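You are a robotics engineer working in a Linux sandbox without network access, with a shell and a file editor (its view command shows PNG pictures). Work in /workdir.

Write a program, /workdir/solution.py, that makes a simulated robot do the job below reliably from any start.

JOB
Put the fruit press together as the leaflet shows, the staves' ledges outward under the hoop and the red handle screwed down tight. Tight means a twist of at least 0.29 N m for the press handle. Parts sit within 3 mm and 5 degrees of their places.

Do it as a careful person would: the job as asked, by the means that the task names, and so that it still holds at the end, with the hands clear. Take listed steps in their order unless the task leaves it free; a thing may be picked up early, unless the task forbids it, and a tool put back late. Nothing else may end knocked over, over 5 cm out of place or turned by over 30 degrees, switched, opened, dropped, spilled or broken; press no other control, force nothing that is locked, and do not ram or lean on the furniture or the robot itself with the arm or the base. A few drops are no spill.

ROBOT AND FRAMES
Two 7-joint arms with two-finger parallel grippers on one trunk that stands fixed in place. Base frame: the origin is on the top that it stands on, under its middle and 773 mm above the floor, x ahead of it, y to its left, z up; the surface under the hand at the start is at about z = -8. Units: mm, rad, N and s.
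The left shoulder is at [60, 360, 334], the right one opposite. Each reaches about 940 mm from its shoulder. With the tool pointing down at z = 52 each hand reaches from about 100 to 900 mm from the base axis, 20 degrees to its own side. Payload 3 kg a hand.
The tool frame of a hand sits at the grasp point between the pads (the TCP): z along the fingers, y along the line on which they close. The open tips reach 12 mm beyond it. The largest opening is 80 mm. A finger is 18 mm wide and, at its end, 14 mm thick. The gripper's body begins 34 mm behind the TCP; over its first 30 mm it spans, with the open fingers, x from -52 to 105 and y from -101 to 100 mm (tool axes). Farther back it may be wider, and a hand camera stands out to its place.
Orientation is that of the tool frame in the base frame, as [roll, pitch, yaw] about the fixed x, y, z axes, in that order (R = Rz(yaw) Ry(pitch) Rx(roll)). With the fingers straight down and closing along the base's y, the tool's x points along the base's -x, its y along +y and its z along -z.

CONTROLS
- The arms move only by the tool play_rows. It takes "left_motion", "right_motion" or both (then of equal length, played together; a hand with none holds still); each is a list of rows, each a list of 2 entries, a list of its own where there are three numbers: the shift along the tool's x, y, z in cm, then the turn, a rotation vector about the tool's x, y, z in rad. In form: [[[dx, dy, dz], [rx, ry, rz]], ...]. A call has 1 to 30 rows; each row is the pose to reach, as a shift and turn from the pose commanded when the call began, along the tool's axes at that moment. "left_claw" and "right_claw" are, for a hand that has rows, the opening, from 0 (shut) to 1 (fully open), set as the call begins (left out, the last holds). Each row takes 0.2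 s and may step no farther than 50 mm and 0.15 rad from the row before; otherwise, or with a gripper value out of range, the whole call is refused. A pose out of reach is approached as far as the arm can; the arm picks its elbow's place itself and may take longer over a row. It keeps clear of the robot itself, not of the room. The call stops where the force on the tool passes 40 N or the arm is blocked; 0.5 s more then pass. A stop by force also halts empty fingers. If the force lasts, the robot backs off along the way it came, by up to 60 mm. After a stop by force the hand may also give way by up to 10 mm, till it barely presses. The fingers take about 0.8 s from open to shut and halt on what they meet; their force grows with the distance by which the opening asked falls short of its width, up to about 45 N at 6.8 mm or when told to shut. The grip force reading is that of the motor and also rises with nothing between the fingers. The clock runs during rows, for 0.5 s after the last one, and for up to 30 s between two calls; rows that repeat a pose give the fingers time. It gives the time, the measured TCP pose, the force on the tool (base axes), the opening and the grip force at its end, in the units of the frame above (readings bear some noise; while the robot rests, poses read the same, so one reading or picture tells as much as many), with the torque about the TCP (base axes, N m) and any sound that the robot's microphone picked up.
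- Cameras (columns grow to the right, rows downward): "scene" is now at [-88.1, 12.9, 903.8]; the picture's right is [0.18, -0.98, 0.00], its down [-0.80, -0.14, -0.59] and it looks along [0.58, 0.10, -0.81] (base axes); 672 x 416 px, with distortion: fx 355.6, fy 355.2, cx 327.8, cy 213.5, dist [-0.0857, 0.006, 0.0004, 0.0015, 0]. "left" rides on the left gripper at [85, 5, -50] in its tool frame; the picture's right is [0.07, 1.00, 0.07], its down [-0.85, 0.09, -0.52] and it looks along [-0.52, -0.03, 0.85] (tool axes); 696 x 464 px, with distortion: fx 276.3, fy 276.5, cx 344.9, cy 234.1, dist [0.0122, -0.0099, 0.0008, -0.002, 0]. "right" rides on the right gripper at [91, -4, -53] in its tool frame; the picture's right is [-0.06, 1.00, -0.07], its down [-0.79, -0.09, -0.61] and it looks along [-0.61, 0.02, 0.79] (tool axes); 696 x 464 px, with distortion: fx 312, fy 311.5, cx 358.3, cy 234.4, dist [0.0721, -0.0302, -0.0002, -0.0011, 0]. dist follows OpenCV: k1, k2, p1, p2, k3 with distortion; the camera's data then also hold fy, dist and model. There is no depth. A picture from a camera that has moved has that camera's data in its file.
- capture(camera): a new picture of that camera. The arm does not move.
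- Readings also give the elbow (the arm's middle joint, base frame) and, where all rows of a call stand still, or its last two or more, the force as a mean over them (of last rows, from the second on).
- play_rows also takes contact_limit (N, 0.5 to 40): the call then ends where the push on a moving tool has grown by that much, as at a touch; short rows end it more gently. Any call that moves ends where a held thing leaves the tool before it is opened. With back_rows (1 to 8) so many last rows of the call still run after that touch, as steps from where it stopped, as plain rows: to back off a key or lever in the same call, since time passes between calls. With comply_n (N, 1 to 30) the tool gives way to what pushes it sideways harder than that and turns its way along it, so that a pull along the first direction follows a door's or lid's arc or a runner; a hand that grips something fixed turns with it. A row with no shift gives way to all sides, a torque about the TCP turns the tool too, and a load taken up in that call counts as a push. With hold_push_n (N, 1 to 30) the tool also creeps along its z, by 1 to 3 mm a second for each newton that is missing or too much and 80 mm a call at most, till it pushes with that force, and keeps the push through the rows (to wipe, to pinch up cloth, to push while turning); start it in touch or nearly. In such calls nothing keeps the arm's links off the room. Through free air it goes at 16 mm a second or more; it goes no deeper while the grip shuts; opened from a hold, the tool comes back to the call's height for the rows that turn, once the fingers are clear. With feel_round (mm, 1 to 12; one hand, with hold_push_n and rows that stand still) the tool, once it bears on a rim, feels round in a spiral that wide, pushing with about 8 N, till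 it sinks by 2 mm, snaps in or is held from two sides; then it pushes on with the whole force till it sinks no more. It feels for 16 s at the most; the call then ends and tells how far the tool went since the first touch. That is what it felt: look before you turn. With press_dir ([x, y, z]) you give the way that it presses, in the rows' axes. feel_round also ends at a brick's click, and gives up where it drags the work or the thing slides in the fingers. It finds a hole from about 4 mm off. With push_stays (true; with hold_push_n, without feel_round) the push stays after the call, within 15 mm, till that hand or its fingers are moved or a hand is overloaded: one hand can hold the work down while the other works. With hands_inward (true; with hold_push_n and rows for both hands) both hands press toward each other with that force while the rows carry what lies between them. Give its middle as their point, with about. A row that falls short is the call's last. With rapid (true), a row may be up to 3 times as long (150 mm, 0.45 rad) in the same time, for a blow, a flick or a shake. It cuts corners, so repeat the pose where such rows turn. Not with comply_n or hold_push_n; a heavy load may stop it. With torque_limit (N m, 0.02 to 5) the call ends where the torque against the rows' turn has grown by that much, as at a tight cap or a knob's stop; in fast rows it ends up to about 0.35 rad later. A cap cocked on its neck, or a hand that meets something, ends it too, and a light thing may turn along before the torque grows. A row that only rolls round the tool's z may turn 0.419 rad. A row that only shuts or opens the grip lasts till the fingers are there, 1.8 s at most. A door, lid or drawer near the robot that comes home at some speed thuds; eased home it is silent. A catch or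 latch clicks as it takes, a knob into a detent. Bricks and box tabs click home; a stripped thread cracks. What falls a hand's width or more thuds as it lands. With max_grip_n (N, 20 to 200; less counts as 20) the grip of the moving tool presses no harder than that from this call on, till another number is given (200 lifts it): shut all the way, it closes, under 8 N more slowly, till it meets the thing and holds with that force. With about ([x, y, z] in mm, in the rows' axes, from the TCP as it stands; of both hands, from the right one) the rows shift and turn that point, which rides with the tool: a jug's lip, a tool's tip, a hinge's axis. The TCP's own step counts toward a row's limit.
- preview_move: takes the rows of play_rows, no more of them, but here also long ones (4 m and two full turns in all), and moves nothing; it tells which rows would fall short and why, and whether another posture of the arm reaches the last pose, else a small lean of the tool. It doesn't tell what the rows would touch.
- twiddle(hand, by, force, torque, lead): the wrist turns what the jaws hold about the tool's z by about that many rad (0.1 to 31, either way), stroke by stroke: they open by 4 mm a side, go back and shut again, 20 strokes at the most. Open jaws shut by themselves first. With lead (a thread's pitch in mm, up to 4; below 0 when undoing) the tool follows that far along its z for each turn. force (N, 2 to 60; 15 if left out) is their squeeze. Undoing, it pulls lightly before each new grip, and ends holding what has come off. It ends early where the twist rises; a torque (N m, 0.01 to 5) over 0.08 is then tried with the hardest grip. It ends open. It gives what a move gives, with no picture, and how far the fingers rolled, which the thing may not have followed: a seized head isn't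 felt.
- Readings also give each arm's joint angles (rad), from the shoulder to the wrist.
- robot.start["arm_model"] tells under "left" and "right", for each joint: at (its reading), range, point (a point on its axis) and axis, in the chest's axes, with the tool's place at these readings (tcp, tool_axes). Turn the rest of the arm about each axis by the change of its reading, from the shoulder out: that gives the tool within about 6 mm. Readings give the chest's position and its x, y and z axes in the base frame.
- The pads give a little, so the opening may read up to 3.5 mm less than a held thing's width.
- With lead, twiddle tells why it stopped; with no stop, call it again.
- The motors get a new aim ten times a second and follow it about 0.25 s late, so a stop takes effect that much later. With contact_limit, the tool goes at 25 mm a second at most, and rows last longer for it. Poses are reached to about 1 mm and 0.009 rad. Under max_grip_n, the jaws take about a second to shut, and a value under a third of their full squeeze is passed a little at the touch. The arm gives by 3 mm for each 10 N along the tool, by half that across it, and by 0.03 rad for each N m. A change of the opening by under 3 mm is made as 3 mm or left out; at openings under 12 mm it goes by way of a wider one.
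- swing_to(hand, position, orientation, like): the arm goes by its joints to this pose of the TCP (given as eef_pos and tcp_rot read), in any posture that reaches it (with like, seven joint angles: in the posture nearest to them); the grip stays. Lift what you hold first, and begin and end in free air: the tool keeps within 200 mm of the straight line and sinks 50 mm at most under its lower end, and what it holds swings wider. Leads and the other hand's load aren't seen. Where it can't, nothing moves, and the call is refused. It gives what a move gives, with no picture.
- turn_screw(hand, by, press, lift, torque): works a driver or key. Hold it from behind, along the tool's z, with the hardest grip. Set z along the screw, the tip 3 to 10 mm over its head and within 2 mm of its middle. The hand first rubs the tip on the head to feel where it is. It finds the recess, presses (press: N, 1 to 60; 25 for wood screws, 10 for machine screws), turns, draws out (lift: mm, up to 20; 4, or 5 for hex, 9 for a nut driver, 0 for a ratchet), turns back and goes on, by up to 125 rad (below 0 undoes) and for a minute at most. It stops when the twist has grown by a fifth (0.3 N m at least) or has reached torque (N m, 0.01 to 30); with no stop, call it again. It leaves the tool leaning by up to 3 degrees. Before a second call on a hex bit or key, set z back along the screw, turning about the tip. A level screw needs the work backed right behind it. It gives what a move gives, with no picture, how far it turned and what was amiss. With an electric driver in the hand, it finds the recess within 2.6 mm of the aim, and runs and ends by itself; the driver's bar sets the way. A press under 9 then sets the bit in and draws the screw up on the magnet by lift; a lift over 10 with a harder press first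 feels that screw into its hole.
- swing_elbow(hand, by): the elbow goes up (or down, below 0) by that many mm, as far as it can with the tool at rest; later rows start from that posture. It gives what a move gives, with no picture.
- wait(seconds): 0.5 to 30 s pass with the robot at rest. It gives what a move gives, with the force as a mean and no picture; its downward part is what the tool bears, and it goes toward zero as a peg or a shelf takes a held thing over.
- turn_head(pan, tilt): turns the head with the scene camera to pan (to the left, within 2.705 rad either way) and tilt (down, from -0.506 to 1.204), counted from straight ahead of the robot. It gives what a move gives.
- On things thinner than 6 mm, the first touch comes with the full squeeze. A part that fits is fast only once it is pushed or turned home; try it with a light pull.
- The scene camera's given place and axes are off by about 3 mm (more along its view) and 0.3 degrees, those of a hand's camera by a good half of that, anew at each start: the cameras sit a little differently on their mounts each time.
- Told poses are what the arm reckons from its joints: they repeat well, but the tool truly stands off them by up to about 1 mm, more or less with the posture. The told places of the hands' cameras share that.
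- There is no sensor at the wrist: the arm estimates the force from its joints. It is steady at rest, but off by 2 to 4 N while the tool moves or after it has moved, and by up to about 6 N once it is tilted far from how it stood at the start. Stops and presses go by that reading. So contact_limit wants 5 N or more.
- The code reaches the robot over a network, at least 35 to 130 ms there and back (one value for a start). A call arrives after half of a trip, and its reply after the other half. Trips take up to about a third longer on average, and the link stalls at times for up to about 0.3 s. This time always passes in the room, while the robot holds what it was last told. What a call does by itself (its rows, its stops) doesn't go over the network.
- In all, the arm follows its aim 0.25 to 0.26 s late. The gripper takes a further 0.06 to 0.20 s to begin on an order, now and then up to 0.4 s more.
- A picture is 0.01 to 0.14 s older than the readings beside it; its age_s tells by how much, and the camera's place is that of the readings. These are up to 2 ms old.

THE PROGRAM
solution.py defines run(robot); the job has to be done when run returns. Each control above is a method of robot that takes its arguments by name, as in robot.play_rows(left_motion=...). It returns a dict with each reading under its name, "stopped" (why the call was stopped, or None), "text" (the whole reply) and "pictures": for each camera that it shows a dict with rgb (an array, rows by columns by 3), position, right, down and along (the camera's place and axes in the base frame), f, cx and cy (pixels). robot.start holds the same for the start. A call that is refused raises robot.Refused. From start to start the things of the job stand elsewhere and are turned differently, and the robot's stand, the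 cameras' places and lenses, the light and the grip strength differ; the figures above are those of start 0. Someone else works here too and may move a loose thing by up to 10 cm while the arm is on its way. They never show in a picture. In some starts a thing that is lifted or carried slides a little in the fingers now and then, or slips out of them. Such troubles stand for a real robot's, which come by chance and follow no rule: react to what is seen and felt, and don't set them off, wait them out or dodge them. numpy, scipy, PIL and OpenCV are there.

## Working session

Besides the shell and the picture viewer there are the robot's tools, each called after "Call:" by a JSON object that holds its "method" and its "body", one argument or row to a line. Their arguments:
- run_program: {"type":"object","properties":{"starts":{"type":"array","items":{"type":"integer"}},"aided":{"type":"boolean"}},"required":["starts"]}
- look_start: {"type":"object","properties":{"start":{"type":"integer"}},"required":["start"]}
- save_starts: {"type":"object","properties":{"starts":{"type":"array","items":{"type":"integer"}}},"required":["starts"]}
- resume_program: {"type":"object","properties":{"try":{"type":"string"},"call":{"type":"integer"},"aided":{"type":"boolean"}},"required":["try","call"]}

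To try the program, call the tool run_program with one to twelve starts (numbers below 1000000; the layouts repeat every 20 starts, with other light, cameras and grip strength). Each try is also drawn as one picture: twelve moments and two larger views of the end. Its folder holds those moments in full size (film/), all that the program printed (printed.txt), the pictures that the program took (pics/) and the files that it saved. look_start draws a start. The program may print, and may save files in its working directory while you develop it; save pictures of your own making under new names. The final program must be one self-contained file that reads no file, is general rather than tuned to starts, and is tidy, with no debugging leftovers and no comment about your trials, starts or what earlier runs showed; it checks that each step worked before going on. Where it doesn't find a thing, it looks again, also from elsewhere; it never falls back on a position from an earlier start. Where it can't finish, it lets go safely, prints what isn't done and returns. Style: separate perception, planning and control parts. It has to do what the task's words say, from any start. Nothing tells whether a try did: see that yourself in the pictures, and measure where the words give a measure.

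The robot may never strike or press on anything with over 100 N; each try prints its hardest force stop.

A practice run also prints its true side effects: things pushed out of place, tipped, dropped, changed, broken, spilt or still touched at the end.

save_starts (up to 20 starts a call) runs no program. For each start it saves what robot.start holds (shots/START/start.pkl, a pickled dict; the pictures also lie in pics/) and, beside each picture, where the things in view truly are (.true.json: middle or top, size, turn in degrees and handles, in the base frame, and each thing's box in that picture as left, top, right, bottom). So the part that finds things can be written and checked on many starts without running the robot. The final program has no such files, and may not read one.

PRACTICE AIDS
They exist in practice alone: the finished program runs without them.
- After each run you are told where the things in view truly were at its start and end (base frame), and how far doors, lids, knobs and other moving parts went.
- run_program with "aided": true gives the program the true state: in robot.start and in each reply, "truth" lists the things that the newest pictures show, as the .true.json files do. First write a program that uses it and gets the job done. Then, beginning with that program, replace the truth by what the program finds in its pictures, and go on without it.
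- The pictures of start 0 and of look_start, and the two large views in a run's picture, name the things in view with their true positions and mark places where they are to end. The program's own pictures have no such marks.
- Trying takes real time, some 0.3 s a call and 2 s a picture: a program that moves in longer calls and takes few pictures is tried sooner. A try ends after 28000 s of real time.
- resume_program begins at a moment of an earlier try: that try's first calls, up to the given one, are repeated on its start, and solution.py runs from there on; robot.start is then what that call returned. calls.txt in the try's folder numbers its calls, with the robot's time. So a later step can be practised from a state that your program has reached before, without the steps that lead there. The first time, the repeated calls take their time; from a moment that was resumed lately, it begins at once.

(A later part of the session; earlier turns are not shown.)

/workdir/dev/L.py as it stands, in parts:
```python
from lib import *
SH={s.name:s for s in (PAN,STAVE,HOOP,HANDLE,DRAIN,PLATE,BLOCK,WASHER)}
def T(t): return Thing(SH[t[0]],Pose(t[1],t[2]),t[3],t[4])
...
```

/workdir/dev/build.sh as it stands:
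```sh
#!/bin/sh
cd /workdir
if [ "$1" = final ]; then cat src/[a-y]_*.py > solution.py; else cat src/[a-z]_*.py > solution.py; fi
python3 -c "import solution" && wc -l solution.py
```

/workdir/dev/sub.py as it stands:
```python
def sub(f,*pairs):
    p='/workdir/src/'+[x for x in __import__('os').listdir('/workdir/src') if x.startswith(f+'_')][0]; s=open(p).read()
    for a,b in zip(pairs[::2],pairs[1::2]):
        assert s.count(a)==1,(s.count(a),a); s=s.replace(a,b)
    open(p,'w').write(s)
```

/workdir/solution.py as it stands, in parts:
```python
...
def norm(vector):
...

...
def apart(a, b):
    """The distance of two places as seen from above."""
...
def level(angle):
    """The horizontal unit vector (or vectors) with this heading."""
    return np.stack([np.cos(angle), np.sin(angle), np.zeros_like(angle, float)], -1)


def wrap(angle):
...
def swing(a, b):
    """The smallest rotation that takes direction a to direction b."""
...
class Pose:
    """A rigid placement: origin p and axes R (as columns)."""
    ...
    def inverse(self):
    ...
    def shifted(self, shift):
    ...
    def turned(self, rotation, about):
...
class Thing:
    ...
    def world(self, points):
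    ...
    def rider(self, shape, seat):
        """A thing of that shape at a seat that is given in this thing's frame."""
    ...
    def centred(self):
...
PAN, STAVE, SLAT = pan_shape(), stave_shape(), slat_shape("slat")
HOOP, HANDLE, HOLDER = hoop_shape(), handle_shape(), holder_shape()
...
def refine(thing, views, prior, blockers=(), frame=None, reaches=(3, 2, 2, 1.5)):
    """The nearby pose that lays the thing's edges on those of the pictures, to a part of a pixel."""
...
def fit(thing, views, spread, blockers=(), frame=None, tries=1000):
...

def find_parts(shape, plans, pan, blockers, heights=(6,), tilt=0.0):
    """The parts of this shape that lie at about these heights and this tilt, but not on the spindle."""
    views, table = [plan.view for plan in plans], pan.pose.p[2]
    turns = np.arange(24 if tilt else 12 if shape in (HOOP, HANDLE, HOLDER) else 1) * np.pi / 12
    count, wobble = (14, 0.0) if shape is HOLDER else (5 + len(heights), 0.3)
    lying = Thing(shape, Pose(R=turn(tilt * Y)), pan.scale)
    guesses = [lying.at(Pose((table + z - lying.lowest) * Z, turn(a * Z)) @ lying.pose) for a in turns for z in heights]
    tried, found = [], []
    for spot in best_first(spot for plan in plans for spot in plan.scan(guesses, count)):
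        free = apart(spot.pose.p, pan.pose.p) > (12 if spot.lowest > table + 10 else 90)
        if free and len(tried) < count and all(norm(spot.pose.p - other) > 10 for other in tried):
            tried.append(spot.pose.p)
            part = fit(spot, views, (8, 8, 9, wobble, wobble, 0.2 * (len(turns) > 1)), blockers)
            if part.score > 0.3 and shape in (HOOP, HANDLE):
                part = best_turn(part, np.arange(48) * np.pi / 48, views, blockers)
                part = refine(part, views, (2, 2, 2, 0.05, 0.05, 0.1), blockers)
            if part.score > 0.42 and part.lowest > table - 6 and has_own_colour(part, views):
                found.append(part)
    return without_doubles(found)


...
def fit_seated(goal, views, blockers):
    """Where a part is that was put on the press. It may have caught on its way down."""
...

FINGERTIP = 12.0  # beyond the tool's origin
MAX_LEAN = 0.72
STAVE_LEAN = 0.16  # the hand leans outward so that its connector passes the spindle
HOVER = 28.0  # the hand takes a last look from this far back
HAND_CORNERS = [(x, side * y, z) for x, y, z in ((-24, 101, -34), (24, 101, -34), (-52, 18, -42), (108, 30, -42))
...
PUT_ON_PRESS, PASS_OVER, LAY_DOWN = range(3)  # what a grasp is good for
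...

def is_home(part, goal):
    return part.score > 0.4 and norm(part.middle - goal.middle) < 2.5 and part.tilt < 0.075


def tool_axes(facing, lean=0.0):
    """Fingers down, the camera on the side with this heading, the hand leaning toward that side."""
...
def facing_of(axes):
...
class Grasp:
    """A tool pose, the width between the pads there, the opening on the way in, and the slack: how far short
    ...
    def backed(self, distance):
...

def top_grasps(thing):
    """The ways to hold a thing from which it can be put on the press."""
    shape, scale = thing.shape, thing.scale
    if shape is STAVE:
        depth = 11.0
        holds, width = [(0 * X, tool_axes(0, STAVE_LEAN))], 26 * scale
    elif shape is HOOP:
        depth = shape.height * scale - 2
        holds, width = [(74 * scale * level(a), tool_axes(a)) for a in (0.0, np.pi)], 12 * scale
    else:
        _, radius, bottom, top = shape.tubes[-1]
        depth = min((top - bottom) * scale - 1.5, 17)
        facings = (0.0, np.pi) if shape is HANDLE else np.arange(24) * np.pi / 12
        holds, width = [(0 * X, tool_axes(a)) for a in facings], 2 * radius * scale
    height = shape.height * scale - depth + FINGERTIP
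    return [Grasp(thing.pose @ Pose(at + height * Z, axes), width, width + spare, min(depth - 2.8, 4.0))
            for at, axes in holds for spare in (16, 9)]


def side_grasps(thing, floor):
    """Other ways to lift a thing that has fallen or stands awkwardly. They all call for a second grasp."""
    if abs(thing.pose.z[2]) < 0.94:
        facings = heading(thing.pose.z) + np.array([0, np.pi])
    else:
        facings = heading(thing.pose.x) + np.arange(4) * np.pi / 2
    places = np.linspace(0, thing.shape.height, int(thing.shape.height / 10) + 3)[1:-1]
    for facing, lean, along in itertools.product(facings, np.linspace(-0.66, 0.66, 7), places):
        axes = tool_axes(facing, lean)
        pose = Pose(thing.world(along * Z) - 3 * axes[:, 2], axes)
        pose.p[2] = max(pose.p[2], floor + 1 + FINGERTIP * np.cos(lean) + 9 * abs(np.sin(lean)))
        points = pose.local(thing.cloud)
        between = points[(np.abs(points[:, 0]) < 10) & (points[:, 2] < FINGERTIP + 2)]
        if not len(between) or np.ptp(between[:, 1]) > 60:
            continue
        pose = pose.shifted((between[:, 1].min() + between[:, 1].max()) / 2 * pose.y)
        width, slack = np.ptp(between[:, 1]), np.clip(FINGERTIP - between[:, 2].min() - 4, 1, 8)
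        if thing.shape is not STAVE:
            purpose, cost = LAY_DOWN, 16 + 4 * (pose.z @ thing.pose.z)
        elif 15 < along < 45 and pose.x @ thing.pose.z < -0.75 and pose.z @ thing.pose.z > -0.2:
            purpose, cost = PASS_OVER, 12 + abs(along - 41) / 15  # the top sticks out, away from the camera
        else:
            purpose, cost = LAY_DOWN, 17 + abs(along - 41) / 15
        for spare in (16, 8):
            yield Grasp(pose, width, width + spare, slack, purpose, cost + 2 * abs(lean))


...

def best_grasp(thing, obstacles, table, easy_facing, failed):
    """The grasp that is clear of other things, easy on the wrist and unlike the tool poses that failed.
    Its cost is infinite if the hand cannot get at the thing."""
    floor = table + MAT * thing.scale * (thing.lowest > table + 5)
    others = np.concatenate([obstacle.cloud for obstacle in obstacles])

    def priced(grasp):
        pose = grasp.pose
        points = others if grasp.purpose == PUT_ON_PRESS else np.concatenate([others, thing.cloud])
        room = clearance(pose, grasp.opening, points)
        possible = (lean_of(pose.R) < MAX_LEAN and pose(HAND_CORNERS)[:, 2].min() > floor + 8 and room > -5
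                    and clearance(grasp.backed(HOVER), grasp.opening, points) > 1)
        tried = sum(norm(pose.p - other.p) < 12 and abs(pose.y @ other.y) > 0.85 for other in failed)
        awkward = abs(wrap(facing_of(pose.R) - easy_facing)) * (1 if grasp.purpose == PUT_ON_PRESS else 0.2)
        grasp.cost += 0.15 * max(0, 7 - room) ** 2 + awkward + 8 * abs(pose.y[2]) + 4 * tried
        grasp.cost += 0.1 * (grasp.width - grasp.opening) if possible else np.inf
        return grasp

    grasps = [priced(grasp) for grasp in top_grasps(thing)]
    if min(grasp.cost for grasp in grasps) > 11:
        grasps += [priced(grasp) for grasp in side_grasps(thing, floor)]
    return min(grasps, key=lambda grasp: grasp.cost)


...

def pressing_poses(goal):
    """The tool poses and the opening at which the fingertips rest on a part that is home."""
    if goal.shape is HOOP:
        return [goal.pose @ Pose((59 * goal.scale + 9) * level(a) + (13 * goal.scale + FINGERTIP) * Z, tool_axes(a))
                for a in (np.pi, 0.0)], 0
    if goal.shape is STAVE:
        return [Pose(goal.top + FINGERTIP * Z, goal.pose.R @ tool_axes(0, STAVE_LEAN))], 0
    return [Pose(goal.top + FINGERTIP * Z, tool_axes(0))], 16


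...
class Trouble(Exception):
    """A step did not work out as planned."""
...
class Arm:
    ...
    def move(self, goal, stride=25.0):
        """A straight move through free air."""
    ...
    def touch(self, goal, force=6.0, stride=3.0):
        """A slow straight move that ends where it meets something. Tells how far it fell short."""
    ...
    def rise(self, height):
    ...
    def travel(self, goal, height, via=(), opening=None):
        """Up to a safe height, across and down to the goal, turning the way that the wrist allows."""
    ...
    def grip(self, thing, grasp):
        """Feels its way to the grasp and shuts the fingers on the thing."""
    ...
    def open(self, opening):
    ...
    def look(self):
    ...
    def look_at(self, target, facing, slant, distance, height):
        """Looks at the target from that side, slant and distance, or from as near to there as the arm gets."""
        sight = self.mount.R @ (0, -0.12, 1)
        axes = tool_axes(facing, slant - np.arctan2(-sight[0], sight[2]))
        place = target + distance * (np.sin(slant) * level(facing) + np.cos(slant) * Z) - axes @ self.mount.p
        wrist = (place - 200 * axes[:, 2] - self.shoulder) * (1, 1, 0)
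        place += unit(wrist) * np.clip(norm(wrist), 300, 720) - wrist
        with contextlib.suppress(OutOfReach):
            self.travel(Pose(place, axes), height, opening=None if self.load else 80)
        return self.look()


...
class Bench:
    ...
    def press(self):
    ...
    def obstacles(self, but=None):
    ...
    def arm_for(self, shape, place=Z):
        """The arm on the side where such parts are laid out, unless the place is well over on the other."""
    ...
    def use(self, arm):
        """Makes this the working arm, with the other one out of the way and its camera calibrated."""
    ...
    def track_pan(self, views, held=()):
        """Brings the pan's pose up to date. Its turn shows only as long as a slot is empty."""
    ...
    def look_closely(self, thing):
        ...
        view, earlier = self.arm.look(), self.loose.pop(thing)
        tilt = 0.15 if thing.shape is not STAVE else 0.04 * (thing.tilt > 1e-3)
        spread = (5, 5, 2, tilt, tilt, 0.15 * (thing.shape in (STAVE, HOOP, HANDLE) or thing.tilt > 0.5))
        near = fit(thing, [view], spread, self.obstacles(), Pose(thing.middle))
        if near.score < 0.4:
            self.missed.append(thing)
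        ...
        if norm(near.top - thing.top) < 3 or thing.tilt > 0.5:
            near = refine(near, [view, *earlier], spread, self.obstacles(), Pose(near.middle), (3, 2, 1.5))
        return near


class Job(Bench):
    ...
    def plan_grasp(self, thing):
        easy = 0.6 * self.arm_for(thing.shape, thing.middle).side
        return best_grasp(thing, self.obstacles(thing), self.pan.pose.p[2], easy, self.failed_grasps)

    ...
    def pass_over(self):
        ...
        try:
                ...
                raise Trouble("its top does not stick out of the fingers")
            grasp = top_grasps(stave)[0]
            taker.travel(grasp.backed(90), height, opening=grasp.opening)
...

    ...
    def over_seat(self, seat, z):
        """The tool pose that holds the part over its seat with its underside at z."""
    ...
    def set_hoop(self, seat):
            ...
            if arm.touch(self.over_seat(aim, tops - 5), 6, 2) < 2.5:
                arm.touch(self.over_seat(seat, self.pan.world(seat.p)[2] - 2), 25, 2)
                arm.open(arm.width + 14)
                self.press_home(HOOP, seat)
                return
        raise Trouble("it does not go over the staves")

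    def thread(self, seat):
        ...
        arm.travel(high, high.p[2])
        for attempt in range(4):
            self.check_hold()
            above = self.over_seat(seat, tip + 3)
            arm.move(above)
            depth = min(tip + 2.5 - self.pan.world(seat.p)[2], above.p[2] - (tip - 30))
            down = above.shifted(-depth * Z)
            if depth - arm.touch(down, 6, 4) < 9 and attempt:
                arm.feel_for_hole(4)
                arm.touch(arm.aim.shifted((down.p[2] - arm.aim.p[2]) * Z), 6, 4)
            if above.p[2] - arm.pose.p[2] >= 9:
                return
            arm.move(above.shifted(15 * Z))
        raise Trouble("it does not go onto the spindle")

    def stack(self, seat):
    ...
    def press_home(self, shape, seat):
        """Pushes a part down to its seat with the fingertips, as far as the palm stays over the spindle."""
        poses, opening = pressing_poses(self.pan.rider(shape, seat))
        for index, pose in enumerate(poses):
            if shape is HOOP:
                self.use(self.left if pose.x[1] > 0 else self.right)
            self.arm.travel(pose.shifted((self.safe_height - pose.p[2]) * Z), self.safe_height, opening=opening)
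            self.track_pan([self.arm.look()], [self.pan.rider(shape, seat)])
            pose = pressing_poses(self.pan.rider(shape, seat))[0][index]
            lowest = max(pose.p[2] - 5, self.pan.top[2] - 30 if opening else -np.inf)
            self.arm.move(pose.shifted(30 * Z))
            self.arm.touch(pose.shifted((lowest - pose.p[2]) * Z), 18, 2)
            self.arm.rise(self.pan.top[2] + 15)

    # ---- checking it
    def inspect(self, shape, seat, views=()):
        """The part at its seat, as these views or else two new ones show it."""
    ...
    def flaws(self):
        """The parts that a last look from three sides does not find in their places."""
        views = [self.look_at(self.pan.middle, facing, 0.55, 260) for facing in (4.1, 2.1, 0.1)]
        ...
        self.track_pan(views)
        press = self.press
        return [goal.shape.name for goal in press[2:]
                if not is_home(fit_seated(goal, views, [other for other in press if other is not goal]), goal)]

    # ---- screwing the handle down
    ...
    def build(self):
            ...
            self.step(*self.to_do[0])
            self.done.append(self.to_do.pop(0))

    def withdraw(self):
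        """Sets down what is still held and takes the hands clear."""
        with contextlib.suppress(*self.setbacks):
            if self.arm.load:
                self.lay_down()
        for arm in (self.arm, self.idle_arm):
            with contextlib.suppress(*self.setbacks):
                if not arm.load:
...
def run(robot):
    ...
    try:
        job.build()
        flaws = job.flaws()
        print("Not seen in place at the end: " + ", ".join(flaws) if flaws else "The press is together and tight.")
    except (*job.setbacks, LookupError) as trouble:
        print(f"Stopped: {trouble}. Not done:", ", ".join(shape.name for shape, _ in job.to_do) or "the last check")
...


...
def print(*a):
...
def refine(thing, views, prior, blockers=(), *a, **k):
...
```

```bash
cd /workdir/dev; python3 - <<'E'
from sub import sub
sub('d', '''def find_parts(shape,''', '''def fit_lying(thing, views, spread, blockers):
    """Where a loose thing lies. It is taken as level unless the pictures speak clearly against that."""
    levelled = thing.at(thing.pose.turned(swing(thing.pose.z, Z), thing.middle))
    flat = fit(levelled, views, np.multiply(spread, (1, 1, 1, 0, 0, 1)), blockers, Pose(thing.middle), 500)
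    tilted = fit(thing, views, spread, blockers, Pose(thing.middle)) if any(spread[3:5]) else flat
    return tilted if tilted.score > flat.score + 0.05 else flat


def find_parts(shape,''',
'''part = fit(spot, views, (8, 8, 9, wobble''','''part = fit_lying(spot, views, (8, 8, 9, wobble''',
'''(2, 2, 2, 0.05, 0.05, 0.1), blockers)
            if part.score > 0.42''','''(2, 2, 2, 0, 0, 0.1), blockers)
            if part.score > 0.42''')
sub('e', '''def is_home(part, goal):
    return part.score > 0.4 and norm(part.middle - goal.middle) < 2.5 and part.tilt < 0.075
''','''def misfit(part, goal):
    """How far a part is off its place, as a share of what the job allows."""
    return max(norm(part.middle - goal.middle) / 3, part.tilt / np.radians(5)) if part.score > 0.4 else np.inf
''',
'''def top_grasps(thing):
    """The ways to hold a thing from which it can be put on the press."""
    shape, scale = thing.shape, thing.scale
    if shape is STAVE:
        depth = 11.0
        holds, width = [(0 * X, tool_axes(0, STAVE_LEAN))], 26 * scale
    elif shape is HOOP:
        depth = shape.height * scale - 2
        holds, width = [(74 * scale * level(a), tool_axes(a)) for a in (0.0, np.pi)], 12 * scale
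    else:
        _, radius, bottom, top = shape.tubes[-1]
        depth = min((top - bottom) * scale - 1.5, 17)
        facings = (0.0, np.pi) if shape is HANDLE else np.arange(24) * np.pi / 12
        holds, width = [(0 * X, tool_axes(a)) for a in facings], 2 * radius * scale
    height = shape.height * scale - depth + FINGERTIP
    return [Grasp(thing.pose @ Pose(at + height * Z, axes), width, width + spare, min(depth - 2.8, 4.0))
            for at, axes in holds for spare in (16, 9)]
''','''def finger_drop(lean):
    """How far the fingers of a leaning hand reach below the tool's origin."""
    return FINGERTIP * np.cos(lean) + 9 * abs(np.sin(lean))


def top_grasp(thing, facing, lean, spare=16):
    """A hold from which the thing can be put on the press: a hoop's lug, or else the top. The facing
    counts from the thing's x."""
    shape, scale = thing.shape, thing.scale
    if shape is STAVE:
        out, width, depth = 0, 26 * scale, 12.3
    elif shape is HOOP:
        out, width, depth = 74 * scale, 12 * scale, shape.height * scale - 2
    else:
        _, radius, bottom, top = shape.tubes[-1]
        out, width, depth = 0, 2 * radius * scale, min((top - bottom) * scale - 1.5, 17)
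    place = out * level(facing) + (shape.height * scale - depth + finger_drop(lean)) * Z
    pose = thing.pose @ Pose(place, tool_axes(facing, lean))
    return Grasp(pose, width, width + spare, min(depth - 2.8, 4.0), cost=5 * lean)


def top_grasps(thing):
    between_wings = [end + aside for end in (0, np.pi) for aside in (0, -0.35, 0.35)]
    facings = {STAVE: [0], HOOP: [0, np.pi], HANDLE: between_wings}.get(thing.shape, np.arange(24) * np.pi / 12)
    leans = (STAVE_LEAN, WIDE_LEAN) if thing.shape is STAVE else (0, WIDE_LEAN / 2, WIDE_LEAN)
    return [top_grasp(thing, *choice) for choice in itertools.product(facings, leans, (16, 9))]
''',
"floor + 1 + FINGERTIP * np.cos(lean) + 9 * abs(np.sin(lean)))","floor + 1 + finger_drop(lean))",
"HOVER = 28.0","WIDE_LEAN = 0.4\nHOVER = 28.0",
'''def best_grasp(thing, obstacles, table, easy_facing, failed):
    """The grasp that is clear of other things, easy on the wrist and unlike the tool poses that failed.''',
'''def strain(tool, shoulder):
    """How hard a pose is on the arm: its wrist is too near the shoulder, too far off or much turned."""
    reach = apart(tool(-WRIST * Z), shoulder)
    return max(0, 315 - reach, reach - 750) / 8, abs(wrap(facing_of(tool.R) - 0.6 * np.sign(shoulder[1])))


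def best_grasp(thing, obstacles, table, shoulder, failed):
    """The grasp that is clear of other things, easy on the arm and unlike the tool poses that failed.''',
'''        tried = sum(norm(pose.p - other.p) < 12 and abs(pose.y @ other.y) > 0.85 for other in failed)
        awkward = abs(wrap(facing_of(pose.R) - easy_facing)) * (1 if grasp.purpose == PUT_ON_PRESS else 0.2)
''','''        tried = sum((pose.y @ other.y) ** 2 for other in failed if norm(pose.p - other.p) < 12)
        awkward = np.dot(strain(pose, shoulder), (1, 1) if grasp.purpose == PUT_ON_PRESS else (0.4, 0.2))
''',
"FINGERTIP = 12.0  # beyond the tool's origin","FINGERTIP, WRIST = 12.0, 207.0  # beyond and behind the tool's origin",
'''def pressing_poses(goal):
    """The tool poses and the opening at which the fingertips rest on a part that is home."""
    if goal.shape is HOOP:
        return [goal.pose @ Pose((59 * goal.scale + 9) * level(a) + (13 * goal.scale + FINGERTIP) * Z, tool_axes(a))
                for a in (np.pi, 0.0)], 0
    if goal.shape is STAVE:
        return [Pose(goal.top + FINGERTIP * Z, goal.pose.R @ tool_axes(0, STAVE_LEAN))], 0
    return [Pose(goal.top + FINGERTIP * Z, tool_axes(0))], 16
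''','''def pressing_pose(goal):
    """The tool pose and the opening at which the fingertips rest on a part that is home."""
    if goal.shape is STAVE:
        return Pose(goal.top + FINGERTIP * Z, goal.pose.R @ tool_axes(0, STAVE_LEAN)), 0
    return Pose(goal.top + FINGERTIP * Z, tool_axes(0)), 16
''')
sub('f',"place - 200 * axes[:, 2]","place - WRIST * axes[:, 2]","np.clip(norm(wrist), 300, 720)","np.clip(norm(wrist), 315, 720)")
sub('g','''        near = fit(thing, [view], spread, self.obstacles(), Pose(thing.middle))
''','''        near = fit_lying(thing, [view], spread, self.obstacles())
''',
'''            near = refine(near, [view, *earlier], spread, self.obstacles(), Pose(near.middle), (3, 2, 1.5))
''','''            spread[3:5] *= near.tilt > 1e-3
            near = refine(near, [view, *earlier], spread, self.obstacles(), Pose(near.middle), (3, 2, 1.5))
''',
"spread = (5, 5, 2, tilt, tilt, 0.15 * (thing.shape in (STAVE, HOOP, HANDLE) or thing.tilt > 0.5))","spread = np.array([5, 5, 2, tilt, tilt, 0.15 * (thing.shape in (STAVE, HOOP, HANDLE) or thing.tilt > 0.5)])",
'''        easy = 0.6 * self.arm_for(thing.shape, thing.middle).side
        return best_grasp(thing, self.obstacles(thing), self.pan.pose.p[2], easy, self.failed_grasps)''',
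'''        shoulder = self.arm_for(thing.shape, thing.middle).shoulder
        return best_grasp(thing, self.obstacles(thing), self.pan.pose.p[2], shoulder, self.failed_grasps)''',
"grasp = top_grasps(stave)[0]","grasp = top_grasp(stave, 0, STAVE_LEAN)",
'''                arm.touch(self.over_seat(seat, self.pan.world(seat.p)[2] - 2), 25, 2)
                arm.open(arm.width + 14)
                self.press_home(HOOP, seat)
                return
        raise Trouble("it does not go over the staves")
''','''                self.lower_hoop(seat)
                return
        raise Trouble("it does not go over the staves")

    def lower_hoop(self, seat):
        self.arm.touch(self.over_seat(seat, self.pan.world(seat.p)[2] - 1.5), 25, 2)
        self.arm.open(self.arm.width + 14)
        self.arm.rise(self.arm.pose.p[2] + 50)

    def shift_hoop(self, hoop, seat):
        """Takes a hoop that sits askew by its higher lug and sets it down level and centred."""
        on_pan = self.pan.pose.inverse() @ hoop.pose
        lug = max((0, np.pi), key=lambda facing: hoop.pose.R @ level(facing) @ (0, 0.01 * self.arm.side, 1))
        self.use(self.left if hoop.pose.R[1] @ level(lug) > 0 else self.right)
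        grasp = top_grasp(hoop, lug, WIDE_LEAN)
        self.arm.travel(grasp.backed(HOVER), self.safe_height, opening=grasp.opening)
        self.track_pan([self.arm.look()], [hoop])
        hoop = hoop.at(self.pan.pose @ on_pan)
        self.arm.grip(hoop, top_grasp(hoop, lug, WIDE_LEAN))
        self.lower_hoop(seat)
''',
'''        poses, opening = pressing_poses(self.pan.rider(shape, seat))
        for index, pose in enumerate(poses):
            if shape is HOOP:
                self.use(self.left if pose.x[1] > 0 else self.right)
            self.arm.travel(pose.shifted((self.safe_height - pose.p[2]) * Z), self.safe_height, opening=opening)
            self.track_pan([self.arm.look()], [self.pan.rider(shape, seat)])
            pose = pressing_poses(self.pan.rider(shape, seat))[0][index]
            lowest = max(pose.p[2] - 5, self.pan.top[2] - 30 if opening else -np.inf)
            self.arm.move(pose.shifted(30 * Z))
            self.arm.touch(pose.shifted((lowest - pose.p[2]) * Z), 18, 2)
            self.arm.rise(self.pan.top[2] + 15)
''','''        pose, opening = pressing_pose(self.pan.rider(shape, seat))
        lowest = max(pose.p[2] - 5, self.pan.top[2] - 30 if opening else -np.inf)
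        self.arm.travel(pose.shifted((self.safe_height - pose.p[2]) * Z), self.safe_height, opening=opening)
        self.arm.touch(pose.shifted((lowest - pose.p[2]) * Z), 14, 4)
        self.arm.rise(self.pan.top[2] + 15)
''',
'''        for attempt in range(4):
            part = self.inspect(shape, seat, () if attempt else views)
            if is_home(part, self.pan.rider(shape, seat)) or (shape is HANDLE and part.score > 0.4):
                break
            if attempt and part.score < 0.36:
                return False
            if attempt in (1, 2) and shape is not HANDLE:
                self.press_home(shape, seat)
        return True
''','''        for attempt in range(4):
            part = self.inspect(shape, seat, () if attempt else views)
            if misfit(part, self.pan.rider(shape, seat)) < {HOOP: 0.45 * bool(attempt), HANDLE: 6}.get(shape, 0.85):
                break
            if attempt and part.score < 0.36:
                return False
            if attempt and shape is HOOP:
                self.shift_hoop(part, seat)
            elif attempt and shape is not HANDLE:
                self.press_home(shape, seat)
        return True
''',
'''        """The parts that a last look from three sides does not find in their places."""''',
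'''        """The parts, with their seats, that a last look from three sides does not find in place. The handle's
        height vouches for the stack under it."""''',
'''        press = self.press
        return [goal.shape.name for goal in press[2:]
                if not is_home(fit_seated(goal, views, [other for other in press if other is not goal]), goal)]
''','''        pan, *goals = self.press
        for goal, (shape, seat) in zip(goals, self.done):
            if shape in (STAVE, HOOP, HANDLE):
                part = fit_seated(goal, views, [pan, *(other for other in goals if other is not goal)])
                if misfit(part, goal) > 0.9:
                    yield part, seat
''',
'''            self.done.append(self.to_do.pop(0))
''','''            self.done.append(self.to_do.pop(0))
        flaws = dict(self.flaws())
        for part, seat in flaws.items():
            if part.shape is HOOP and part.score > 0.4:
                self.shift_hoop(part, seat)
                flaws = dict(self.flaws())
        if flaws:
            raise Trouble("not seen in place at the end: " + ", ".join(part.shape.name for part in flaws))
''',
'''        flaws = job.flaws()
        print("Not seen in place at the end: " + ", ".join(flaws) if flaws else "The press is together and tight.")
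''','''        print("The press is together and its handle is tight.")
''')
sub('a','''    return np.stack([np.cos(angle), np.sin(angle), np.zeros_like(angle, float)], -1)''','''    return np.stack([np.cos(angle), np.sin(angle), 0 * np.cos(angle)], -1)''')
E
./build.sh; sed -i 's/SH={s.name:s for s in (PAN,/SH={s.name:s for s in (HOLDER,SLAT,PAN,/' L.py; cat drops.py | head -30; grep -n "def exp" -A25 /workdir/runs/020_start*/solution.py 2>/dev/null | head -5; ls /workdir/runs/025_start0 | grep -v "^c0"
```

```text
1807 solution.py
from L import *
def drops():
    for l in logs('020'):
        for x in open(l.d+'/log.txt'):
            if ' DROP ' in x:
                n=int(x[1:x.index(']')]); name=x.split(' DROP ')[1].split(' |')[0]; spot=np.array(x.split('|')[1].split(),float)
                o=max(k for k in range(1,n) if l.calls[k-1][0]=='play_rows' and 0 in (l.calls[k-1][1].get('left_claw'),l.calls[k-1][1].get('right_claw')))
                ns=[k for k in l.L['views'] if o<k<=n]; h=l.L['views'][ns[0]][0]
                cal=[y for y in open(l.d+'/log.txt') if ' CAL ' in y and int(y[1:y.index(']')])<n][-1].split('CAL')[1].replace('[',' ').replace(']',' ').split()
                pan=Thing(PAN,Pose(np.array(cal[:3],float),turn(np.radians(float(cal[5]))*Z)),float(cal[3]))
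                yield l,SH[name],spot,ns,pan
if __name__=='__main__':
    ims=[]
    for l,s,spot,ns,pan in drops():
        key={'drain plate':'drain','pressing plate':'pressing','washer':'ring','handle':'handle'}.get(s.name,s.name)
        before=[x['centre'] for k in range(ns[0]-25,ns[0]-8) for x in l.truth(k)]
        t={str(x['centre']):x for k in ns for x in l.truth(k) if key in x['name'] and min(norm(np.subtract(before,x['centre'])))>3}
        print(l.name,ns[0],len(ns),s.name[:5],'r%.0f'%norm((spot-pan.pose.p)[:2]),[(round(norm(np.subtract(x['centre'],spot)[:2])),round(x['centre'][2]-pan.pose.p[2]),x['tilt']) for x in t.values()],end='; ')
calls.txt
film
film.png
log.pkl
log.txt
pics
printed.txt
solution.py
```

Call:
{"method": "run_program", "body": {
  "starts": [21,23,26,27,28,29],
  "aided": true
}}

```text
start 21: the program ran to its end; ended at 852 s after 524 calls; force stops 0; side effects: none; picture: runs/026_start21/film.png
truly, at the start (base frame, mm): fruit press pan middle [584.0, -1.0, 70.0], turned 115.0 degrees; press drain plate middle [672.0, 335.0, 30.0], turned -50.0 degrees; press stave middle [482.0, -367.0, 44.0], turned 77.0 degrees; press stave middle [449.0, -278.0, 44.0], turned 94.0 degrees; press stave middle [448.0, -202.0, 44.0], turned 84.0 degrees; press stave middle [516.0, -375.0, 44.0], turned 95.0 degrees; press stave middle [514.0, -300.0, 44.0], turned 85.0 degrees; press stave middle [544.0, -215.0, 44.0], turned 87.0 degrees; press stave middle [597.0, -366.0, 44.0], turned 74.0 degrees; press stave middle [590.0, -300.0, 44.0], turned 86.0 degrees; press stave middle [620.0, -218.0, 44.0], turned 87.0 degrees; press stave middle [676.0, -298.0, 44.0], turned 94.0 degrees; press hoop middle [520.0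, 347.0, 8.0], turned 111.0 degrees; pressing plate middle [581.0, 223.0, 15.0], turned -76.0 degrees; round press block middle [741.0, 242.0, 8.0], turned 148.0 degrees; round press block middle [769.0, 462.0, 0.0], turned -78.0 degrees
truly, at the end (base frame, mm): fruit press pan middle [584.0, -1.0, 70.0], turned 115.0 degrees; press drain plate middle [579.0, -3.0, 35.0], turned -40.0 degrees; press stave middle [617.0, 32.0, 48.0], turned 132.0 degrees; press stave middle [557.0, 43.0, 49.0], turned -154.0 degrees; press stave middle [589.0, 47.0, 48.0], turned 169.0 degrees; press stave middle [630.0, 3.0, 48.0], turned 97.0 degrees; press stave middle [625.0, -29.0, 48.0], turned 61.0 degrees; press stave middle [601.0, -51.0, 48.0], turned 25.0 degrees; press stave middle [541.0, -39.0, 48.0], turned -47.0 degrees; press stave middle [569.0, -54.0, 48.0], turned -11.0 degrees; press stave middle [527.0, -9.0, 48.0], turned -84.0 degrees; press stave middle [534.0, 22.0, 48.0], turned -120.0 degrees; press hoop middle [580.0, -4.0, 70.0], turned 115.0 degrees; pressing plate middle [580.0, -3.0, 79.0], turned -62.0 degrees; round press block middle [579.0, -4.0, 113.0], turned 147.0 degrees; round press block middle [579.0, -3.0, 100.0], turned -74.0 degrees
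[26] drain plate: it is not where it was
[308] pressing plate: it slipped out of the fingers
twist [0.73, 0.83]
[520] The press is together and its handle is tight.
last step 16 calls 524 real 1168

start 23: the program ran to its end; ended at 778 s after 504 calls; force stops 0; side effects: none; picture: runs/026_start23/film.png
truly, at the start (base frame, mm): fruit press pan middle [509.0, 59.0, 69.0], turned 86.0 degrees; press drain plate middle [580.0, 394.0, 29.0], turned 137.0 degrees; press stave middle [397.0, -326.0, 43.0], turned 83.0 degrees; press stave middle [400.0, -240.0, 43.0], turned 98.0 degrees; press stave middle [435.0, -172.0, 43.0], turned 86.0 degrees; press stave middle [473.0, -341.0, 43.0], turned 92.0 degrees; press stave middle [510.0, -251.0, 43.0], turned 92.0 degrees; press stave middle [481.0, -176.0, 43.0], turned 85.0 degrees; press stave middle [566.0, -334.0, 43.0], turned 88.0 degrees; press stave middle [548.0, -269.0, 43.0], turned 86.0 degrees; press stave middle [588.0, -166.0, 43.0], turned 95.0 degrees; press stave middle [629.0, -256.0, 43.0], turned 88.0 degrees; press hoop middle [376.0, 404.0, 6.0], turned -160.0 degrees; pressing plate middle [467.0, 281.0, 14.0], turned 112.0 degrees; round press block middle [643.0, 248.0, 7.0], turned 90.0 degrees; round press block middle [641.0, 317.0, 7.0], turned 94.0 degrees
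truly, at the end (base frame, mm): fruit press pan middle [509.0, 59.0, 69.0], turned 82.0 degrees; press drain plate middle [504.0, 60.0, 34.0], turned 138.0 degrees; press stave middle [539.0, 97.0, 47.0], turned 136.0 degrees; press stave middle [511.0, 111.0, 47.0], turned 172.0 degrees; press stave middle [555.0, 69.0, 47.0], turned 100.0 degrees; press stave middle [551.0, 38.0, 47.0], turned 64.0 degrees; press stave middle [497.0, 10.0, 47.0], turned -7.0 degrees; press stave middle [528.0, 14.0, 47.0], turned 28.0 degrees; press stave middle [453.0, 51.0, 47.0], turned -79.0 degrees; press stave middle [468.0, 23.0, 47.0], turned -43.0 degrees; press stave middle [458.0, 82.0, 47.0], turned -116.0 degrees; press stave middle [480.0, 105.0, 47.0], turned -152.0 degrees; press hoop middle [504.0, 61.0, 68.0], turned -98.0 degrees; pressing plate middle [504.0, 60.0, 78.0], turned 113.0 degrees; round press block middle [504.0, 60.0, 98.0], turned 76.0 degrees; round press block middle [504.0, 59.0, 112.0], turned 94.0 degrees
[234] hoop: it is not where it was
twist [0.81, 0.8]
[500] The press is together and its handle is tight.
last step 16 calls 504 real 1043

start 26: the program ran to its end; ended at 811 s after 510 calls; force stops 0; side effects: none; picture: runs/026_start26/film.png
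truly, at the start (base frame, mm): fruit press pan middle [496.0, 25.0, 76.0], turned 82.0 degrees; press drain plate middle [641.0, 321.0, 36.0], turned -32.0 degrees; press stave middle [304.0, -364.0, 49.0], turned 79.0 degrees; press stave middle [327.0, -289.0, 49.0], turned 84.0 degrees; press stave middle [318.0, -206.0, 49.0], turned 88.0 degrees; press stave middle [395.0, -378.0, 49.0], turned 84.0 degrees; press stave middle [378.0, -293.0, 49.0], turned 100.0 degrees; press stave middle [396.0, -213.0, 49.0], turned 74.0 degrees; press stave middle [457.0, -369.0, 49.0], turned 76.0 degrees; press stave middle [480.0, -305.0, 49.0], turned 84.0 degrees; press stave middle [469.0, -208.0, 49.0], turned 89.0 degrees; press stave middle [573.0, -299.0, 49.0], turned 84.0 degrees; press hoop middle [413.0, 354.0, 13.0], turned -138.0 degrees; pressing plate middle [488.0, 233.0, 21.0], turned -32.0 degrees; round press block middle [642.0, 184.0, 13.0], turned 140.0 degrees; round press block middle [518.0, 329.0, 13.0], turned -34.0 degrees
truly, at the end (base frame, mm): fruit press pan middle [496.0, 25.0, 76.0], turned 82.0 degrees; press drain plate middle [491.0, 26.0, 41.0], turned -28.0 degrees; press stave middle [526.0, 63.0, 54.0], turned 136.0 degrees; press stave middle [497.0, 77.0, 54.0], turned 172.0 degrees; press stave middle [542.0, 34.0, 54.0], turned 99.0 degrees; press stave middle [514.0, -19.0, 54.0], turned 27.0 degrees; press stave middle [537.0, 3.0, 54.0], turned 63.0 degrees; press stave middle [483.0, -26.0, 54.0], turned -8.0 degrees; press stave middle [454.0, -12.0, 54.0], turned -44.0 degrees; press stave middle [443.0, 48.0, 54.0], turned -116.0 degrees; press stave middle [439.0, 17.0, 54.0], turned -80.0 degrees; press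 stave middle [466.0, 72.0, 54.0], turned -152.0 degrees; press hoop middle [490.0, 27.0, 75.0], turned -98.0 degrees; pressing plate middle [490.0, 26.0, 85.0], turned -28.0 degrees; round press block middle [490.0, 26.0, 106.0], turned 144.0 degrees; round press block middle [491.0, 26.0, 119.0], turned -31.0 degrees
twist [0.5, 0.77]
[505] The press is together and its handle is tight.
last step 16 calls 510 real 1022

start 27: the program ran to its end; ended at 1770 s after 811 calls; force stops 2, the hardest at 40 N; side effects: none; picture: runs/026_start27/film.png
truly, at the start (base frame, mm): fruit press pan middle [506.0, 39.0, 67.0], turned 98.0 degrees; press drain plate middle [691.0, 427.0, 26.0], turned -170.0 degrees; press stave middle [448.0, -340.0, 41.0], turned 90.0 degrees; press stave middle [414.0, -263.0, 41.0], turned 88.0 degrees; press stave middle [405.0, -186.0, 41.0], turned 74.0 degrees; press stave middle [487.0, -332.0, 41.0], turned 80.0 degrees; press stave middle [488.0, -261.0, 41.0], turned 95.0 degrees; press stave middle [487.0, -182.0, 41.0], turned 109.0 degrees; press stave middle [582.0, -340.0, 41.0], turned 91.0 degrees; press stave middle [595.0, -246.0, 41.0], turned 92.0 degrees; press stave middle [579.0, -182.0, 41.0], turned 91.0 degrees; press stave middle [672.0, -245.0, 41.0], turned 97.0 degrees; press hoop middle [404.0, 389.0, 6.0], turned 153.0 degrees; pressing plate middle [540.0, 266.0, 14.0], turned -115.0 degrees; round press block middle [592.0, 400.0, 6.0], turned 49.0 degrees; round press block middle [633.0, 347.0, 6.0], turned 122.0 degrees
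truly, at the end (base frame, mm): fruit press pan middle [506.0, 39.0, 67.0], turned 98.0 degrees; press drain plate middle [501.0, 37.0, 33.0], turned -151.0 degrees; press stave middle [551.0, 29.0, 46.0], turned 79.0 degrees; press stave middle [546.0, 60.0, 46.0], turned 116.0 degrees; press stave middle [493.0, 87.0, 46.0], turned -172.0 degrees; press stave middle [525.0, 83.0, 46.0], turned 152.0 degrees; press stave middle [508.0, -12.0, 46.0], turned 7.0 degrees; press stave middle [536.0, 1.0, 46.0], turned 43.0 degrees; press stave middle [451.0, 47.0, 46.0], turned -100.0 degrees; press stave middle [466.0, 74.0, 46.0], turned -136.0 degrees; press stave middle [455.0, 16.0, 46.0], turned -64.0 degrees; press stave middle [477.0, -7.0, 46.0], turned -28.0 degrees; press hoop middle [501.0, 39.0, 66.0], turned -81.0 degrees; pressing plate middle [500.0, 37.0, 75.0], turned -113.0 degrees; round press block middle [500.0, 38.0, 109.0], turned 53.0 degrees; round press block middle [500.0, 38.0, 96.0], turned 157.0 degrees
[63] stave: it is not where it was
[126] stave: it slipped out of the fingers
[235] stave: it slipped out of the fingers
[296] stave: the fingers met something on their way in
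[326] stave: the fingers met something on their way in
[355] stave: the fingers met something on their way in
[384] stave: the fingers met something on their way in
[597] washer: it slipped out of the fingers
[636] handle: the fingers met something on their way in
[654] handle: the fingers met something on their way in
[670] handle: the fingers met something on their way in
[684] handle: the fingers met something on their way in
[698] handle: the fingers met something on their way in
[715] handle: the fingers shut to 59 mm, not to 55 mm
[729] handle: the fingers met something on their way in
[745] handle: the fingers shut to 60 mm, not to 55 mm
[759] handle: the fingers met something on their way in
[775] handle: the fingers shut to 60 mm, not to 55 mm
[789] handle: the fingers met something on their way in
[805] handle: the fingers met something on their way in
[805] Stopped: the handle failed 12 times. Not done: handle
last step 16 calls 811 real 1555

start 28: the program ran to its end; ended at 809 s after 533 calls; force stops 0; side effects: none; picture: runs/026_start28/film.png
truly, at the start (base frame, mm): fruit press pan middle [511.0, -54.0, 71.0], turned 96.0 degrees; press drain plate middle [580.0, 367.0, 33.0], turned 103.0 degrees; press stave middle [366.0, -403.0, 46.0], turned 67.0 degrees; press stave middle [390.0, -326.0, 46.0], turned 85.0 degrees; press stave middle [376.0, -234.0, 46.0], turned 68.0 degrees; press stave middle [457.0, -412.0, 46.0], turned 85.0 degrees; press stave middle [465.0, -333.0, 46.0], turned 85.0 degrees; press stave middle [472.0, -254.0, 46.0], turned 85.0 degrees; press stave middle [511.0, -408.0, 46.0], turned 65.0 degrees; press stave middle [559.0, -328.0, 46.0], turned 98.0 degrees; press stave middle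 [530.0, -258.0, 46.0], turned 85.0 degrees; press stave middle [587.0, -341.0, 46.0], turned 89.0 degrees; press hoop middle [396.0, 316.0, 10.0], turned -173.0 degrees; pressing plate middle [569.0, 167.0, 18.0], turned -9.0 degrees; round press block middle [712.0, 167.0, 10.0], turned -99.0 degrees; round press block middle [686.0, 245.0, 10.0], turned 157.0 degrees
truly, at the end (base frame, mm): fruit press pan middle [511.0, -54.0, 71.0], turned 95.0 degrees; press drain plate middle [506.0, -55.0, 37.0], turned 107.0 degrees; press stave middle [501.0, -4.0, 50.0], turned -175.0 degrees; press stave middle [552.0, -34.0, 50.0], turned 113.0 degrees; press stave middle [532.0, -10.0, 50.0], turned 149.0 degrees; press stave middle [555.0, -66.0, 50.0], turned 77.0 degrees; press stave middle [539.0, -92.0, 50.0], turned 40.0 degrees; press stave middle [510.0, -104.0, 50.0], turned 5.0 degrees; press stave middle [480.0, -97.0, 50.0], turned -31.0 degrees; press stave middle [456.0, -43.0, 50.0], turned -102.0 degrees; press stave middle [460.0, -74.0, 50.0], turned -67.0 degrees; press stave middle [472.0, -16.0, 50.0], turned -139.0 degrees; press hoop middle [507.0, -52.0, 71.0], turned -85.0 degrees; pressing plate middle [506.0, -54.0, 80.0], turned -5.0 degrees; round press block middle [506.0, -55.0, 100.0], turned -95.0 degrees; round press block middle [507.0, -54.0, 113.0], turned 161.0 degrees
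[240] hoop: the fingers met something on their way in
[254] hoop: the fingers met something on their way in
twist [0.82, 0.88]
[528] The press is together and its handle is tight.
last step 16 calls 533 real 1099

start 29: the program ran to its end; ended at 773 s after 499 calls; force stops 0; side effects: none; picture: runs/026_start29/film.png
truly, at the start (base frame, mm): fruit press pan middle [550.0, 115.0, 70.0], turned 70.0 degrees; press drain plate middle [536.0, 477.0, 29.0], turned -86.0 degrees; press stave middle [476.0, -273.0, 43.0], turned 87.0 degrees; press stave middle [450.0, -211.0, 43.0], turned 95.0 degrees; press stave middle [457.0, -108.0, 43.0], turned 110.0 degrees; press stave middle [536.0, -287.0, 43.0], turned 95.0 degrees; press stave middle [505.0, -206.0, 43.0], turned 83.0 degrees; press stave middle [520.0, -120.0, 43.0], turned 95.0 degrees; press stave middle [586.0, -275.0, 43.0], turned 88.0 degrees; press stave middle [607.0, -196.0, 43.0], turned 98.0 degrees; press stave middle [579.0, -99.0, 43.0], turned 111.0 degrees; press stave middle [673.0, -210.0, 43.0], turned 110.0 degrees; press hoop middle [360.0, 457.0, 3.0], turned -99.0 degrees; pressing plate middle [558.0, 352.0, 13.0], turned 159.0 degrees; round press block middle [671.0, 372.0, 5.0], turned 95.0 degrees; round press block middle [653.0, 434.0, 5.0], turned 4.0 degrees
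truly, at the end (base frame, mm): fruit press pan middle [551.0, 115.0, 70.0], turned 68.0 degrees; press drain plate middle [546.0, 117.0, 34.0], turned -81.0 degrees; press stave middle [599.0, 114.0, 48.0], turned 86.0 degrees; press stave middle [565.0, 167.0, 48.0], turned 158.0 degrees; press stave middle [591.0, 146.0, 48.0], turned 122.0 degrees; press stave middle [526.0, 69.0, 48.0], turned -22.0 degrees; press stave middle [586.0, 83.0, 48.0], turned 50.0 degrees; press stave middle [558.0, 65.0, 48.0], turned 13.0 degrees; press stave middle [492.0, 121.0, 48.0], turned -93.0 degrees; press stave middle [504.0, 152.0, 48.0], turned -130.0 degrees; press stave middle [500.0, 89.0, 48.0], turned -58.0 degrees; press stave middle [532.0, 169.0, 47.0], turned -166.0 degrees; press hoop middle [546.0, 119.0, 69.0], turned -112.0 degrees; pressing plate middle [545.0, 118.0, 79.0], turned 162.0 degrees; round press block middle [546.0, 118.0, 101.0], turned 68.0 degrees; round press block middle [546.0, 118.0, 114.0], turned 7.0 degrees
twist [0.84, 0.83]
[494] Stopped: not seen in place at the end: stave. Not done: the last check
last step 16 calls 499 real 1039
```

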